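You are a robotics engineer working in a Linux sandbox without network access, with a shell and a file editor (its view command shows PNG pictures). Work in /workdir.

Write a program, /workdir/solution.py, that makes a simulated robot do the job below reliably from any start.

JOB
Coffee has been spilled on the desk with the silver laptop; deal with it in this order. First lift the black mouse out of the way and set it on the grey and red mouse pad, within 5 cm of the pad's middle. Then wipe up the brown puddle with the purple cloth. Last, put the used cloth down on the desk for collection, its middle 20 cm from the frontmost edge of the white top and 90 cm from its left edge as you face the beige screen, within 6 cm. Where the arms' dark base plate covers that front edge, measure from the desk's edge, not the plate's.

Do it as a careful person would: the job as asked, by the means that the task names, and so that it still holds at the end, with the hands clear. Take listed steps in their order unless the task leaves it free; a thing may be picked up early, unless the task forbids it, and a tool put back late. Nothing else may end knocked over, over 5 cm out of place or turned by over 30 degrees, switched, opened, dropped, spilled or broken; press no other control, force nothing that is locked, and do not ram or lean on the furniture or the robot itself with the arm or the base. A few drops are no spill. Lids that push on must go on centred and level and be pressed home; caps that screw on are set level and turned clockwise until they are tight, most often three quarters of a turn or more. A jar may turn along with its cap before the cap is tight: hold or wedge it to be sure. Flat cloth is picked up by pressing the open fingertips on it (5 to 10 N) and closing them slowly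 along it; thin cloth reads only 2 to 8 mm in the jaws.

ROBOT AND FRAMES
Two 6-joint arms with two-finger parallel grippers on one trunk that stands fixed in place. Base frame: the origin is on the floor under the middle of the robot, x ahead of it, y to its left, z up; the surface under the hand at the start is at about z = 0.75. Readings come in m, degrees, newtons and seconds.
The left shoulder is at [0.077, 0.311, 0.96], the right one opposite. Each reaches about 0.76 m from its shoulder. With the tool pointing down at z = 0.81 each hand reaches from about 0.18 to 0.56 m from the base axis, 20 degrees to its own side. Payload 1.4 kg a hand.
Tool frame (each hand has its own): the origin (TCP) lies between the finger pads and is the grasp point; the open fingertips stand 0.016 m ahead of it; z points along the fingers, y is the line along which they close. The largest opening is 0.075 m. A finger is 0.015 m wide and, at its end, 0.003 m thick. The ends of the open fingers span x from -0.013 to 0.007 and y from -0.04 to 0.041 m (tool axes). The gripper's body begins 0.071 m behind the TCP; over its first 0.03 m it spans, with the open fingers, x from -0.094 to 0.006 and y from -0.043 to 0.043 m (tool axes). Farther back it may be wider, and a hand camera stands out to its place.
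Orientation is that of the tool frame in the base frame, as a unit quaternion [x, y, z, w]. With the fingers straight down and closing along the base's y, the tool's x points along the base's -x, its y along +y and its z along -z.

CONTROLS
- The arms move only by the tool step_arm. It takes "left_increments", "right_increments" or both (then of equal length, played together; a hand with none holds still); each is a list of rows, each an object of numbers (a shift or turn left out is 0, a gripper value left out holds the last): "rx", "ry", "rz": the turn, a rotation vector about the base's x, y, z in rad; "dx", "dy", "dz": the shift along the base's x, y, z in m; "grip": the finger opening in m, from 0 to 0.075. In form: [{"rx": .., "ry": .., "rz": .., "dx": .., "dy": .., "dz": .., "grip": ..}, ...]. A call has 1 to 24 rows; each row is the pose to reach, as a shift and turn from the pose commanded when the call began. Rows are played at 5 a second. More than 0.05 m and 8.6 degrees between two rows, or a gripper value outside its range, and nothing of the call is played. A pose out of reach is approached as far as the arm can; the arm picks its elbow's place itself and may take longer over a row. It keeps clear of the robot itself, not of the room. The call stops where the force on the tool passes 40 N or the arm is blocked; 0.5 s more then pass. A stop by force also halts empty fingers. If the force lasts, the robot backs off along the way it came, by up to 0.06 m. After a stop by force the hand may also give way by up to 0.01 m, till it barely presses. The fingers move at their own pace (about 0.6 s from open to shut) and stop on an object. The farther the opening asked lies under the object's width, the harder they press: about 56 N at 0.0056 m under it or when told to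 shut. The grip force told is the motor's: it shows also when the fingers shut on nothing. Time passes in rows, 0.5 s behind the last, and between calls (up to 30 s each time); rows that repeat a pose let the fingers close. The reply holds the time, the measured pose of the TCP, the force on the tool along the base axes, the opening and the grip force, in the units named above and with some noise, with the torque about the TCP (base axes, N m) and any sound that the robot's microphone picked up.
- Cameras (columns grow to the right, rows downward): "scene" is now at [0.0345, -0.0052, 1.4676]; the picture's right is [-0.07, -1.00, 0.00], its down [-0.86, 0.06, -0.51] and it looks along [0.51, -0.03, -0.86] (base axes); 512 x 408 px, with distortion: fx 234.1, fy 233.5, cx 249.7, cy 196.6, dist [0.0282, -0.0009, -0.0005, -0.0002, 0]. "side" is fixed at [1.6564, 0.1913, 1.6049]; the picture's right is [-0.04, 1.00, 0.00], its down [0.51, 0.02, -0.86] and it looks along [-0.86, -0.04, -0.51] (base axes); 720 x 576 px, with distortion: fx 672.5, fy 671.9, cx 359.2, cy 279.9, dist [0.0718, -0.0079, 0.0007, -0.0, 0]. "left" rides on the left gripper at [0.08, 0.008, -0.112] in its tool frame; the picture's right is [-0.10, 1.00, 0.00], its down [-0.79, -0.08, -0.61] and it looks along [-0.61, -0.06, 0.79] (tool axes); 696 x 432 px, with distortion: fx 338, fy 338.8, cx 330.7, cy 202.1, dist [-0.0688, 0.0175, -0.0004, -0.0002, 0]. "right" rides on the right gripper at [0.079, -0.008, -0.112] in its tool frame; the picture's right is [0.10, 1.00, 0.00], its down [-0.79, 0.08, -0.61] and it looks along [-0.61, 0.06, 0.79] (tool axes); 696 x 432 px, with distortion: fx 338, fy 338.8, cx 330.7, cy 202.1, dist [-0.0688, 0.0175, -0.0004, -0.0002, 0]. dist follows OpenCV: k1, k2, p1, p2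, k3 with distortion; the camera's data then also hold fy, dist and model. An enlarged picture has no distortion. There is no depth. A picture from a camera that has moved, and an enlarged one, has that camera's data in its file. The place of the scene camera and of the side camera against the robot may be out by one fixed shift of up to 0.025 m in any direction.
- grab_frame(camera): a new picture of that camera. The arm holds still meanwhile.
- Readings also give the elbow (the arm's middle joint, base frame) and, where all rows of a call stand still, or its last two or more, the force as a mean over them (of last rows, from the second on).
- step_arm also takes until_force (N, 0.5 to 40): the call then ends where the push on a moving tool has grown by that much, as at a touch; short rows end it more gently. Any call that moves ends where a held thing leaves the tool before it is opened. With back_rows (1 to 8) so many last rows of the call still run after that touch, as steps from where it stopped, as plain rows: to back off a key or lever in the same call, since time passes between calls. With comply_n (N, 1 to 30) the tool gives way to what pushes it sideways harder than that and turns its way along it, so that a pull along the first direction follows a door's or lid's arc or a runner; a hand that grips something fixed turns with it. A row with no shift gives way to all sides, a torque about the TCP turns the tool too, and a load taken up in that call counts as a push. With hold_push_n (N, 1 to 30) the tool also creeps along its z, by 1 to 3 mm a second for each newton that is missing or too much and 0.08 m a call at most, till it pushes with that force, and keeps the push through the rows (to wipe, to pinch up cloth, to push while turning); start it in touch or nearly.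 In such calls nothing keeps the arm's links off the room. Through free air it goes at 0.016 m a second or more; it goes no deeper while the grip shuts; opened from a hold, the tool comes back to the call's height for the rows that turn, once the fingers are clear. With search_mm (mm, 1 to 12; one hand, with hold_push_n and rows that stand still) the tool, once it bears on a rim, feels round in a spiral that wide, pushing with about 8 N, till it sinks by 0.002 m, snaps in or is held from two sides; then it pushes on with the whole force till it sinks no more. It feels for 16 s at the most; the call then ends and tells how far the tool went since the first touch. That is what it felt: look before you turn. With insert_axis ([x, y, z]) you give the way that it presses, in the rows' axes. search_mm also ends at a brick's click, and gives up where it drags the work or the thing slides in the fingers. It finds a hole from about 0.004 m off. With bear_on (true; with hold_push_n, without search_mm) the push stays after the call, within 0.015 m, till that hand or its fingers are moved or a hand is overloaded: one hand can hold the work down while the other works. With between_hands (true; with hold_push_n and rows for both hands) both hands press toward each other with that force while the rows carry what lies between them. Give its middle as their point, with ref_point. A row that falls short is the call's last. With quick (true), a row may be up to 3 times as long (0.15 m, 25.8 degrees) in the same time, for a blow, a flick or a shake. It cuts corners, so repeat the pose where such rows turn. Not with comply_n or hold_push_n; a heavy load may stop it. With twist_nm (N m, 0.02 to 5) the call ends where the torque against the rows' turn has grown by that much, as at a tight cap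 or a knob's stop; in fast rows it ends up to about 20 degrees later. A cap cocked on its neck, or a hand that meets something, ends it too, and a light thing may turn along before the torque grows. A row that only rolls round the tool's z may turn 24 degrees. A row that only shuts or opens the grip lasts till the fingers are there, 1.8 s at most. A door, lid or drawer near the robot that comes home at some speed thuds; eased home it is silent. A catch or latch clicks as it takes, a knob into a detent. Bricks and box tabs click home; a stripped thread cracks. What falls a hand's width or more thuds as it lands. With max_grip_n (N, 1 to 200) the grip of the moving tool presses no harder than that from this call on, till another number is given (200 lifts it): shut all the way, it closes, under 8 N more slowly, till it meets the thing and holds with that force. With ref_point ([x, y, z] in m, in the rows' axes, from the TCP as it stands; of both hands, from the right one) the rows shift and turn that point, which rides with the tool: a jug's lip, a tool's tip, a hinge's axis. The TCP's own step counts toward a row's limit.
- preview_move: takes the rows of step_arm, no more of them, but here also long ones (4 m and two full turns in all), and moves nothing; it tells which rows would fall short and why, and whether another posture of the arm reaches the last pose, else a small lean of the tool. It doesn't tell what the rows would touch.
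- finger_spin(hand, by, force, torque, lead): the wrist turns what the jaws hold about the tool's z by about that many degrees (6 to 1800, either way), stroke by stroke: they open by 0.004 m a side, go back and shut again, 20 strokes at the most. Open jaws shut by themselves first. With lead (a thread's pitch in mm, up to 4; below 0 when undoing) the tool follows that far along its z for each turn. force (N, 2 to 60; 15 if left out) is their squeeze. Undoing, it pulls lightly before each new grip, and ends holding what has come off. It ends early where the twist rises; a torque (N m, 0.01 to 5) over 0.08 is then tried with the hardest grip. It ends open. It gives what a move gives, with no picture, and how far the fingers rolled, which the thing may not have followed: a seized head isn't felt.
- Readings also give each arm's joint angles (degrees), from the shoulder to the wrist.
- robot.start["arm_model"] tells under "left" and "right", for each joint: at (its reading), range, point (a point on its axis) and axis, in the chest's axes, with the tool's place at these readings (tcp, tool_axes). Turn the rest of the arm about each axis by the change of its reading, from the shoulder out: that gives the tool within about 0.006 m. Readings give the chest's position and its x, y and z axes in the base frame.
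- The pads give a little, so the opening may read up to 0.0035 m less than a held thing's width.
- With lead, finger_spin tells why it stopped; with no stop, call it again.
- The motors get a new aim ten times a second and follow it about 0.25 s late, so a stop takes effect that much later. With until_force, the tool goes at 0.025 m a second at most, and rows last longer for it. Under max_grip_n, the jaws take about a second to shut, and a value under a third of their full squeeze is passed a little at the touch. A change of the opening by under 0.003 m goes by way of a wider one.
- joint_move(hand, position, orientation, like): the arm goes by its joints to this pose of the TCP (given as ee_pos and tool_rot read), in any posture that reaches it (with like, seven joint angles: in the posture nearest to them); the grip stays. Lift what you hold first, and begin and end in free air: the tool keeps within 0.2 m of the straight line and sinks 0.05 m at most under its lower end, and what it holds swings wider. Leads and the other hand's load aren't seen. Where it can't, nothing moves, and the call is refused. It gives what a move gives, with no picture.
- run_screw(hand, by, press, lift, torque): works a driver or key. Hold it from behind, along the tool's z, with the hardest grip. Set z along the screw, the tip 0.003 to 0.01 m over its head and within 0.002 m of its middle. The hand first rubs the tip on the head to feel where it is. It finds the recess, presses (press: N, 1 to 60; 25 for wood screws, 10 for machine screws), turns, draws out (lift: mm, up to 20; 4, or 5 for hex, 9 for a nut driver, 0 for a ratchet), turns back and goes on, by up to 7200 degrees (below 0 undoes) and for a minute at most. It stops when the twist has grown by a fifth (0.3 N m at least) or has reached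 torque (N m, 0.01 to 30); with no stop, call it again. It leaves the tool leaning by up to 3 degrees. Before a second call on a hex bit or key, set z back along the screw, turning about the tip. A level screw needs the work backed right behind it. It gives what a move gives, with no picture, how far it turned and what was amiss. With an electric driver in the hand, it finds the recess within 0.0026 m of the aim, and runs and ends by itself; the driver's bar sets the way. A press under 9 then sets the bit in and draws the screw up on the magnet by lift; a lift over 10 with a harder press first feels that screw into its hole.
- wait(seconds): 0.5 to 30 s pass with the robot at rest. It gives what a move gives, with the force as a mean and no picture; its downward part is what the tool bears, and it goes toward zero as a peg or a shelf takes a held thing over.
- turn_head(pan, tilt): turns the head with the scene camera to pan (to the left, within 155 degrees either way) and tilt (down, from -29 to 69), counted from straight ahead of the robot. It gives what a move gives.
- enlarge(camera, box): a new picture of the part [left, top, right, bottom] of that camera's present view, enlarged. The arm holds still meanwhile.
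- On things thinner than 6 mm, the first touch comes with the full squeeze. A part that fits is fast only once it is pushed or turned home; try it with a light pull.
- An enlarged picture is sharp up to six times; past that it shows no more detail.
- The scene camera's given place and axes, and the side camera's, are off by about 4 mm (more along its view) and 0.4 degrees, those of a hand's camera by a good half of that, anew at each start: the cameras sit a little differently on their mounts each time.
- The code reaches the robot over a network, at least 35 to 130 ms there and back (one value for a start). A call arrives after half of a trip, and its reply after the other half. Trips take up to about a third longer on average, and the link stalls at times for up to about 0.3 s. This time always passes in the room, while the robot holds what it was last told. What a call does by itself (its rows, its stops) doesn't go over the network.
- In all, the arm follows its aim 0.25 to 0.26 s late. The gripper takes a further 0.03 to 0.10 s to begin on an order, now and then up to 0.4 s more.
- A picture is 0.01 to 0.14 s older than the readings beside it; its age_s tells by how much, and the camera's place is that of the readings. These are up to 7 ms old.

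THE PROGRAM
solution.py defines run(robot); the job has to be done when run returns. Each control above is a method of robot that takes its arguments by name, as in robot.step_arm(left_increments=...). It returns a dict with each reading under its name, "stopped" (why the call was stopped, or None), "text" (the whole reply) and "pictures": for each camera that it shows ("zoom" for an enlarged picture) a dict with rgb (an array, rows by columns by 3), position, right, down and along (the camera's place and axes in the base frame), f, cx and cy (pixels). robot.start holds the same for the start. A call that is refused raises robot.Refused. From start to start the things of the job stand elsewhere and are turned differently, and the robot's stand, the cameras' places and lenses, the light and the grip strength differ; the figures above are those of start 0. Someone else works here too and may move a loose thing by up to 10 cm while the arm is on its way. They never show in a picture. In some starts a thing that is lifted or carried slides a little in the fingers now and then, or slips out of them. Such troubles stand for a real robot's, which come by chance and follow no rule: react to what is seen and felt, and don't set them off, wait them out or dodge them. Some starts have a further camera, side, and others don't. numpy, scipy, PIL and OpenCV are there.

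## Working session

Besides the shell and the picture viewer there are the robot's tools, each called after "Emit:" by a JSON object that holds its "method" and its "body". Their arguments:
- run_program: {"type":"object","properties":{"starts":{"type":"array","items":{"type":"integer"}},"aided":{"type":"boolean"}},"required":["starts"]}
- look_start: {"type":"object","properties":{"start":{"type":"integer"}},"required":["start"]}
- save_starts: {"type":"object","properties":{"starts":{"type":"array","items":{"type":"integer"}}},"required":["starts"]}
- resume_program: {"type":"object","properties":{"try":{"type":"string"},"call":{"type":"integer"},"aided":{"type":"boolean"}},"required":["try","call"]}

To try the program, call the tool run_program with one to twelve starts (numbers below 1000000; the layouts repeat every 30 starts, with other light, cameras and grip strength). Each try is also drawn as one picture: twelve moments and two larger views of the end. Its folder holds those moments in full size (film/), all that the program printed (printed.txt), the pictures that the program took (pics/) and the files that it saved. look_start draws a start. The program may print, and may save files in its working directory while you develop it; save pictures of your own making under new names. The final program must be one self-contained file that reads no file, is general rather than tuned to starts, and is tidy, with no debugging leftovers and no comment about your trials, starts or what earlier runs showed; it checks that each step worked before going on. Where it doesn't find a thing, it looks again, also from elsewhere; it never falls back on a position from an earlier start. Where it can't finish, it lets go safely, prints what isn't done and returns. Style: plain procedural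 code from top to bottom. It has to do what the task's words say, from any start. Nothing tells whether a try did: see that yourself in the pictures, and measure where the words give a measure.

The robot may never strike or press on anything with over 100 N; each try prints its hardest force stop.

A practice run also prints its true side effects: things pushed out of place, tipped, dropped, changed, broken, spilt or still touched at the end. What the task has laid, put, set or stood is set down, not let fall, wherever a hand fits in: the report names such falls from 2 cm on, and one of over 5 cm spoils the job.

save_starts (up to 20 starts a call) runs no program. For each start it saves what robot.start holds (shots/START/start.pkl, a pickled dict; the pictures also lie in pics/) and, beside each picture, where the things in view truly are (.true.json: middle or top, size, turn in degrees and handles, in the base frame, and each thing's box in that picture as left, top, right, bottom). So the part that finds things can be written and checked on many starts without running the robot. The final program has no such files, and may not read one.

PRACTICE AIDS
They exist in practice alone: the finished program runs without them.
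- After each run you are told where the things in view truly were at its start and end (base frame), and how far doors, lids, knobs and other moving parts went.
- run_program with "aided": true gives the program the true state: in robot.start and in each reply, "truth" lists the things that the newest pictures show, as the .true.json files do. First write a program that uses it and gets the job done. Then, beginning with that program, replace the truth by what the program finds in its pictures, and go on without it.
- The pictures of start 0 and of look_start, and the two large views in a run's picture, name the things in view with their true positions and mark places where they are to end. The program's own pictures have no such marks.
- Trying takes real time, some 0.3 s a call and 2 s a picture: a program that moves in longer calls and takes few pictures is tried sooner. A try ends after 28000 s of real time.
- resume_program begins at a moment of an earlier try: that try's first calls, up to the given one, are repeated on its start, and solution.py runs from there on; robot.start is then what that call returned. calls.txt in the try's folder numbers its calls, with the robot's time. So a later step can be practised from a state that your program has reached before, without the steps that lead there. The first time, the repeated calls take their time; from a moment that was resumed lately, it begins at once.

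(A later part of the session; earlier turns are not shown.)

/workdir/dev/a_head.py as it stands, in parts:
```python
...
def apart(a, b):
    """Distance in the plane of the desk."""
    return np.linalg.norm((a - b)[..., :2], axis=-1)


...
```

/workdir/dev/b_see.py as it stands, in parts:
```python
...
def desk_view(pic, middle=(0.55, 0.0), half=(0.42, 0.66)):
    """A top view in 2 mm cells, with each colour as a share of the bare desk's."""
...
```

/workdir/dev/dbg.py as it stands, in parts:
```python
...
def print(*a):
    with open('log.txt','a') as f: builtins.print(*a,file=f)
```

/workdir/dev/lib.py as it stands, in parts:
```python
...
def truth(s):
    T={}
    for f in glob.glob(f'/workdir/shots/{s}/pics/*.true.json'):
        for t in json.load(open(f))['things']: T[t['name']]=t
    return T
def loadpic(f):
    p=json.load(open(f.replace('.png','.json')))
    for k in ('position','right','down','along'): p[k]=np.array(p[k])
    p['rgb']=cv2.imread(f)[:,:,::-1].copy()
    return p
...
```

```bash
cd /workdir && grep -v PIC runs/005_start4/printed.txt | cut -c1-220 | head -30;  grep -v PIC runs/005_start1/printed.txt | cut -c1-220 | head -30
```

```text
park t=2.4 p=[0.2526 0.4052 0.9968] err=None lean=[0.2 0.4] tw=28.2 F=[-2.9, -2.4, -2.5] gap=0.0749 gf=0.0 stop=None []
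park t=4.6 p=[ 0.2535 -0.4031  1.0001] err=None lean=[-0.3 -0.3] tw=-27.7 F=[-2.7, 2.6, -2.5] gap=0.075 gf=0.0 stop=None []
[-60.     45.     20.     -0.012 -20.      0.      0.   ]
pre1 t=12.7 p=[0.6363 0.1093 0.8546] err=[-0.  -0.3 -0.5] lean=[-31.9 -36.3] tw=-68.6 F=[-7.6, 2.4, 0.9] gap=0.0749 gf=0.1 stop=None []
pre2 t=15.8 p=[0.6593 0.09   0.8139] err=[0.4 0.  0.4] lean=[-31.7 -36.6] tw=-68.1 F=[-5.7, 1.8, 1.9] gap=0.0749 gf=0.1 stop=None []
at t=17.4 p=[0.6881 0.0659 0.7813] err=[1.1 0.5 1. ] lean=[-32.2 -36.7] tw=-68.3 F=[-9.8, 3.1, 2.1] gap=0.0749 gf=0.1 stop=None []
shut t=19.6 p=[0.6943 0.0645 0.7886] err=[ 7.3 -0.9  8.3] lean=[-32.5 -38.3] tw=-68.7 F=[-12.4, 3.9, 3.2] gap=0.0367 gf=0.2 stop=None ['heard: click, click, click']
lift t=22.8 p=[0.7001 0.0631 0.85  ] err=[ 5.8 -1.4 26.4] lean=[-32.5 -38.7] tw=-68.6 F=[4.1, -1.4, -0.4] gap=0.0206 gf=26.9 stop=None []
carry t=26.0 p=[ 0.5889 -0.0944  0.8187] err=[ 1.4 -0.5  0.4] lean=[-29.9 -38. ] tw=-65.5 F=[-3.9, 2.9, 0.3] gap=0.0206 gf=26.6 stop=None []
set t=27.8 p=[ 0.5922 -0.0981  0.794 ] err=[ 4.7 -4.2 16.7] lean=[-31.  -39.7] tw=-65.4 F=[-4.9, 3.6, 4.0] gap=0.0206 gf=26.9 stop=None []
open t=29.4 p=[ 0.5921 -0.0983  0.7941] err=[ 4.6 -4.4 16.8] lean=[-31.  -39.7] tw=-65.4 F=[-1.6, 2.3, 2.0] gap=0.075 gf=0.1 stop=None []
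back t=31.4 p=[ 0.5556 -0.0705  0.8536] err=[ -0.1  -0.7 -18.7] lean=[-30.6 -38.9] tw=-65.6 F=[9.7, -6.2, -2.2] gap=0.075 gf=0.0 stop=None []
away t=36.0 p=[0.5174 0.249  0.9079] err=[-2.6 -1.   7.9] lean=[  0.1 -15.2] tw=-0.3 F=[-4.5, -0.9, -1.4] gap=0.075 gf=0.0 stop=None []
park t=1.7 p=[0.256  0.4044 0.9981] err=None lean=[0.  0.4] tw=27.8 F=[-1.4, -0.4, -1.8] gap=0.0748 gf=0.1 stop=None []
park t=3.8 p=[ 0.2537 -0.4021  0.9961] err=None lean=[0.1 0.7] tw=-28.1 F=[-1.0, 1.5, -2.5] gap=0.075 gf=0.0 stop=None []
[-79.     45.      4.     -0.012 -10.      0.025   4.   ]
pre1 t=14.2 p=[0.5348 0.3214 0.8502] err=[-0.4 -0.   1.2] lean=[-43.5 -11.5] tw=-80.7 F=[-7.4, -2.0, 0.3] gap=0.0748 gf=0.1 stop=None []
pre2 t=17.2 p=[0.5395 0.2923 0.8013] err=[-3.  -1.7 -4.5] lean=[-44.1 -11.2] tw=-80.3 F=[-1.7, 0.0, -0.2] gap=0.0748 gf=0.1 stop=None []
at t=19.3 p=[0.5531 0.2596 0.7706] err=[ 1.4 -0.2  0.1] lean=[-43.5 -12. ] tw=-80.7 F=[-7.8, -0.2, 1.5] gap=0.0748 gf=0.0 stop=None []
shut t=21.0 p=[0.5525 0.2594 0.7706] err=[ 0.8 -0.4  0.1] lean=[-43.5 -11.6] tw=-80.7 F=[-4.3, -1.0, 2.0] gap=0.0622 gf=26.6 stop=None []
lift t=23.1 p=[0.5517 0.26   0.8048] err=[-0.8  0.6 -0.8] lean=[-43.2 -10.1] tw=-79.8 F=[-0.5, 0.0, -3.0] gap=0.0622 gf=25.7 stop=None []
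carry t=27.5 p=[ 0.6134 -0.079   0.8017] err=[-0.5  2.3 -6.8] lean=[-31.  -37.1] tw=-46.2 F=[-0.5, 1.6, 0.2] gap=0.0622 gf=26.0 stop=None []
set t=29.1 p=[ 0.6167 -0.0852  0.7801] err=[ 2.8 -3.9 12.6] lean=[-32.2 -38.5] tw=-46.3 F=[5.5, -3.2, 0.7] gap=0.0622 gf=26.6 stop=None []
open t=30.3 p=[ 0.6169 -0.0861  0.7799] err=[ 3.  -4.8 12.4] lean=[-32.3 -38.9] tw=-46.2 F=[2.5, -2.0, 1.7] gap=0.0749 gf=0.1 stop=None []
back t=32.3 p=[ 0.5806 -0.0578  0.8424] err=[ -0.7  -1.3 -15.6] lean=[-31.8 -38.2] tw=-46.1 F=[7.2, -6.0, -0.3] gap=0.0749 gf=0.1 stop=None []
away t=36.0 p=[0.5177 0.2461 0.9064] err=[-2.3 -3.9  6.4] lean=[ -0.6 -15.3] tw=-0.8 F=[-2.9, 0.3, -1.5] gap=0.0749 gf=0.1 stop=None []
```

```bash
cd /workdir/dev && cat > t4.py <<'E'
exec(open('a_head.py').read()+open('b_see.py').read())
from lib import loadpic,truth
import glob
rows=[]
for s in (0,2,5,6):
    zs=[loadpic(f) for f in sorted(glob.glob(f'../runs/006_start{s}/pics/*zoom.png'))];zs=[z for z in zs if z['position'][0]<.5]
    pud=np.array(truth(s)['mouse pad']['centre'])+[-.168,.18,0];ims=[]
    for z in zs[:3]+zs[-1:]:
        sh,pl=desk_view(z,pud,(.16,.16));y=cv2.GaussianBlur(np.log(sh[...,0]/sh[...,2]),(0,0),2)
        near=apart(pl,pud)<.055
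        print(s,np.percentile(y[near],[5,50,95,100]).round(3))
        ims+=[(sh[::-1,::-1,::-1]*180).clip(0,255).astype(np.uint8),cv2.applyColorMap((y[::-1,::-1]*1280+64).clip(0,255).astype(np.uint8),cv2.COLORMAP_JET)]
    rows.append(np.hstack(ims))
cv2.imwrite('/tmp/m.png',np.vstack(rows))
E
python3 t4.py; cut -c1-200 ../runs/006_start6/log.txt | head -24
```

```text
0 [-0.007  0.781  2.03   2.07 ]
0 [-0.012  0.048  0.064  0.069]
0 [-0.005  0.004  0.01   0.011]
0 [-0.006 -0.     0.004  0.007]
2 [0.    0.808 2.104 2.194]
2 [-0.008  0.027  0.042  0.049]
2 [-0.005  0.001  0.006  0.01 ]
2 [-0.005  0.     0.005  0.008]
5 [-0.     0.676  1.834  1.932]
5 [-0.006  0.024  0.039  0.045]
5 [-0.006  0.     0.004  0.005]
5 [-0.006 -0.     0.004  0.007]
6 [-0.004  0.76   2.053  2.085]
6 [-0.012  0.046  0.065  0.081]
6 [-0.006  0.002  0.01   0.015]
6 [-0.006 -0.001  0.004  0.007]
over t=4.3 p=[ 0.6779 -0.2814  0.8143] err=[-4.1  1.6  4.3] lean=[  0.8 -36. ] tw=1.4 F=[-8.2, -0.9, -0.6] gap=0.0749 gf=0.1 stop=None []
down t=6.4 p=[ 0.694  -0.2808  0.7828] err=[12.   2.2 32.8] lean=[  1.  -42.7] tw=1.5 F=[7.0, -0.1, 6.0] gap=0.0748 gf=0.1 stop=None []
close t=9.6 p=[ 0.6953 -0.2811  0.7835] err=[13.3  1.9 33.5] lean=[  1.1 -43.4] tw=1.5 F=[-4.1, -0.1, 5.1] gap=0.0134 gf=59.9 stop=None []
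lift t=12.3 p=[ 0.5926 -0.2831  0.9183] err=[-32.7  -2.  -55.2] lean=[  0.8 -27.3] tw=1.3 F=[-9.2, -0.5, -4.4] gap=0.0134 gf=59.8 stop=None []
{'name': 'purple cloth', 'centre': [0.584, -0.29, 0.879], 'corners': [[0.671, -0.319, 0.879], [0.666, -0.238, 0.85], [0.508, -0.236, 0.837], [0.517, -0.372, 0.871]], 'top_z': 0.929, 'own_corners': [[0
carry t=15.9 p=[0.4407 0.1193 0.9208] err=[ 3.4 -7.7 10.8] lean=[ 31.  -28.9] tw=45.7 F=[-3.4, -4.0, -0.6] gap=0.0126 gf=60.3 stop=None []
lower t=17.9 p=[0.4743 0.165  0.8075] err=[3.9 0.5 7.5] lean=[ 31.6 -28.8] tw=48.0 F=[-1.8, -2.8, 1.5] gap=0.0126 gf=59.2 stop=None []
press t=19.3 p=[0.4821 0.176  0.7945] err=[ 5.1  4.  44.5] lean=[ 36.1 -32.6] tw=48.3 F=[1.6, 1.6, 8.7] gap=0.0126 gf=59.4 stop=None []
trace t=24.7 p=[0.4376 0.2229 0.7954] err=[2.1 5.7 0.9] lean=[ 37.5 -33.6] tw=48.8 F=[3.6, 4.0, 6.6] gap=0.0126 gf=60.4 stop=None []
trace t=27.9 p=[0.4992 0.1696 0.7941] err=[17.1 -6.4 -0.4] lean=[ 36.3 -35.6] tw=48.8 F=[2.1, -3.4, 6.3] gap=0.0126 gf=59.8 stop=None []
away t=31.8 p=[ 0.3257 -0.0603  0.9103] err=[-4.3  9.7 10.3] lean=[ 12.2 -17.2] tw=34.3 F=[3.2, 4.0, -0.4] gap=0.0127 gf=60.0 stop=None []
{'name': 'purple cloth', 'centre': [0.32, -0.079, 0.869], 'corners': [[0.408, -0.05, 0.866], [0.361, -0.001, 0.827], [0.226, -0.067, 0.836], [0.31, -0.182, 0.868]], 'top_z': 0.921, 'own_corners': [[0.
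lower t=35.8 p=[0.4737 0.1656 0.8049] err=[3.3 1.1 4.9] lean=[ 31.6 -28.7] tw=47.2 F=[-7.2, -8.7, 1.3] gap=0.0129 gf=59.9 stop=None []
press t=37.1 p=[0.4826 0.1779 0.7952] err=[ 5.6  5.9 45.2] lean=[ 36.2 -32.6] tw=47.7 F=[2.5, 3.0, 8.9] gap=0.0129 gf=59.6 stop=None []
trace t=42.5 p=[0.4503 0.213  0.7931] err=[-17.3  21.9  -2.1] lean=[ 40.7 -30.8] tw=49.7 F=[0.0, 6.2, 4.7] gap=0.0129 gf=59.9 stop=None []
trace t=44.8 p=[0.4989 0.172  0.7932] err=[16.3 -5.9 -2. ] lean=[ 36.9 -35.3] tw=48.0 F=[5.2, 1.2, 4.3] gap=0.0129 gf=59.9 stop=None []
away t=48.8 p=[ 0.328  -0.0598  0.913 ] err=[-2.  10.2 13. ] lean=[ 12.5 -17.4] tw=34.1 F=[4.0, 4.2, -0.4] gap=0.0129 gf=60.2 stop=None []
{'name': 'purple cloth', 'centre': [0.324, -0.079, 0.872], 'corners': [[0.412, -0.051, 0.87], [0.366, -0.002, 0.829], [0.229, -0.069, 0.838], [0.32, -0.179, 0.869]], 'top_z': 0.924, 'own_corners': [[0
lower t=52.8 p=[0.4759 0.1661 0.8072] err=[5.5 1.6 7.2] lean=[ 31.8 -29. ] tw=47.4 F=[1.4, 1.8, 0.9] gap=0.0127 gf=60.2 stop=None []
press t=54.1 p=[0.484  0.1771 0.7955] err=[ 7.   5.1 45.5] lean=[ 36.6 -33.1] tw=47.5 F=[2.9, 3.2, 8.1] gap=0.0127 gf=60.0 stop=None []
trace t=59.5 p=[0.4423 0.2196 0.796 ] err=[-8.4 13.1  0.5] lean=[ 39.1 -32.6] tw=48.6 F=[0.6, 3.5, 5.9] gap=0.0127 gf=60.1 stop=None []
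trace t=62.4 p=[0.5014 0.1694 0.7954] err=[17.4 -7.7 -0.1] lean=[ 36.4 -36. ] tw=47.9 F=[6.3, 1.3, 5.8] gap=0.0127 gf=60.3 stop=None []
away t=66.6 p=[ 0.325  -0.0626  0.9085] err=[-5.   7.4  8.5] lean=[ 11.6 -17. ] tw=34.1 F=[4.5, 5.3, 0.2] gap=0.0127 gf=59.8 stop=None []
{'name': 'purple cloth', 'centre': [0.321, -0.08, 0.867], 'corners': [[0.408, -0.053, 0.863], [0.359, -0.004, 0.824], [0.227, -0.067, 0.834], [0.318, -0.18, 0.863]], 'top_z': 0.92, 'own_corners': [[0.
```

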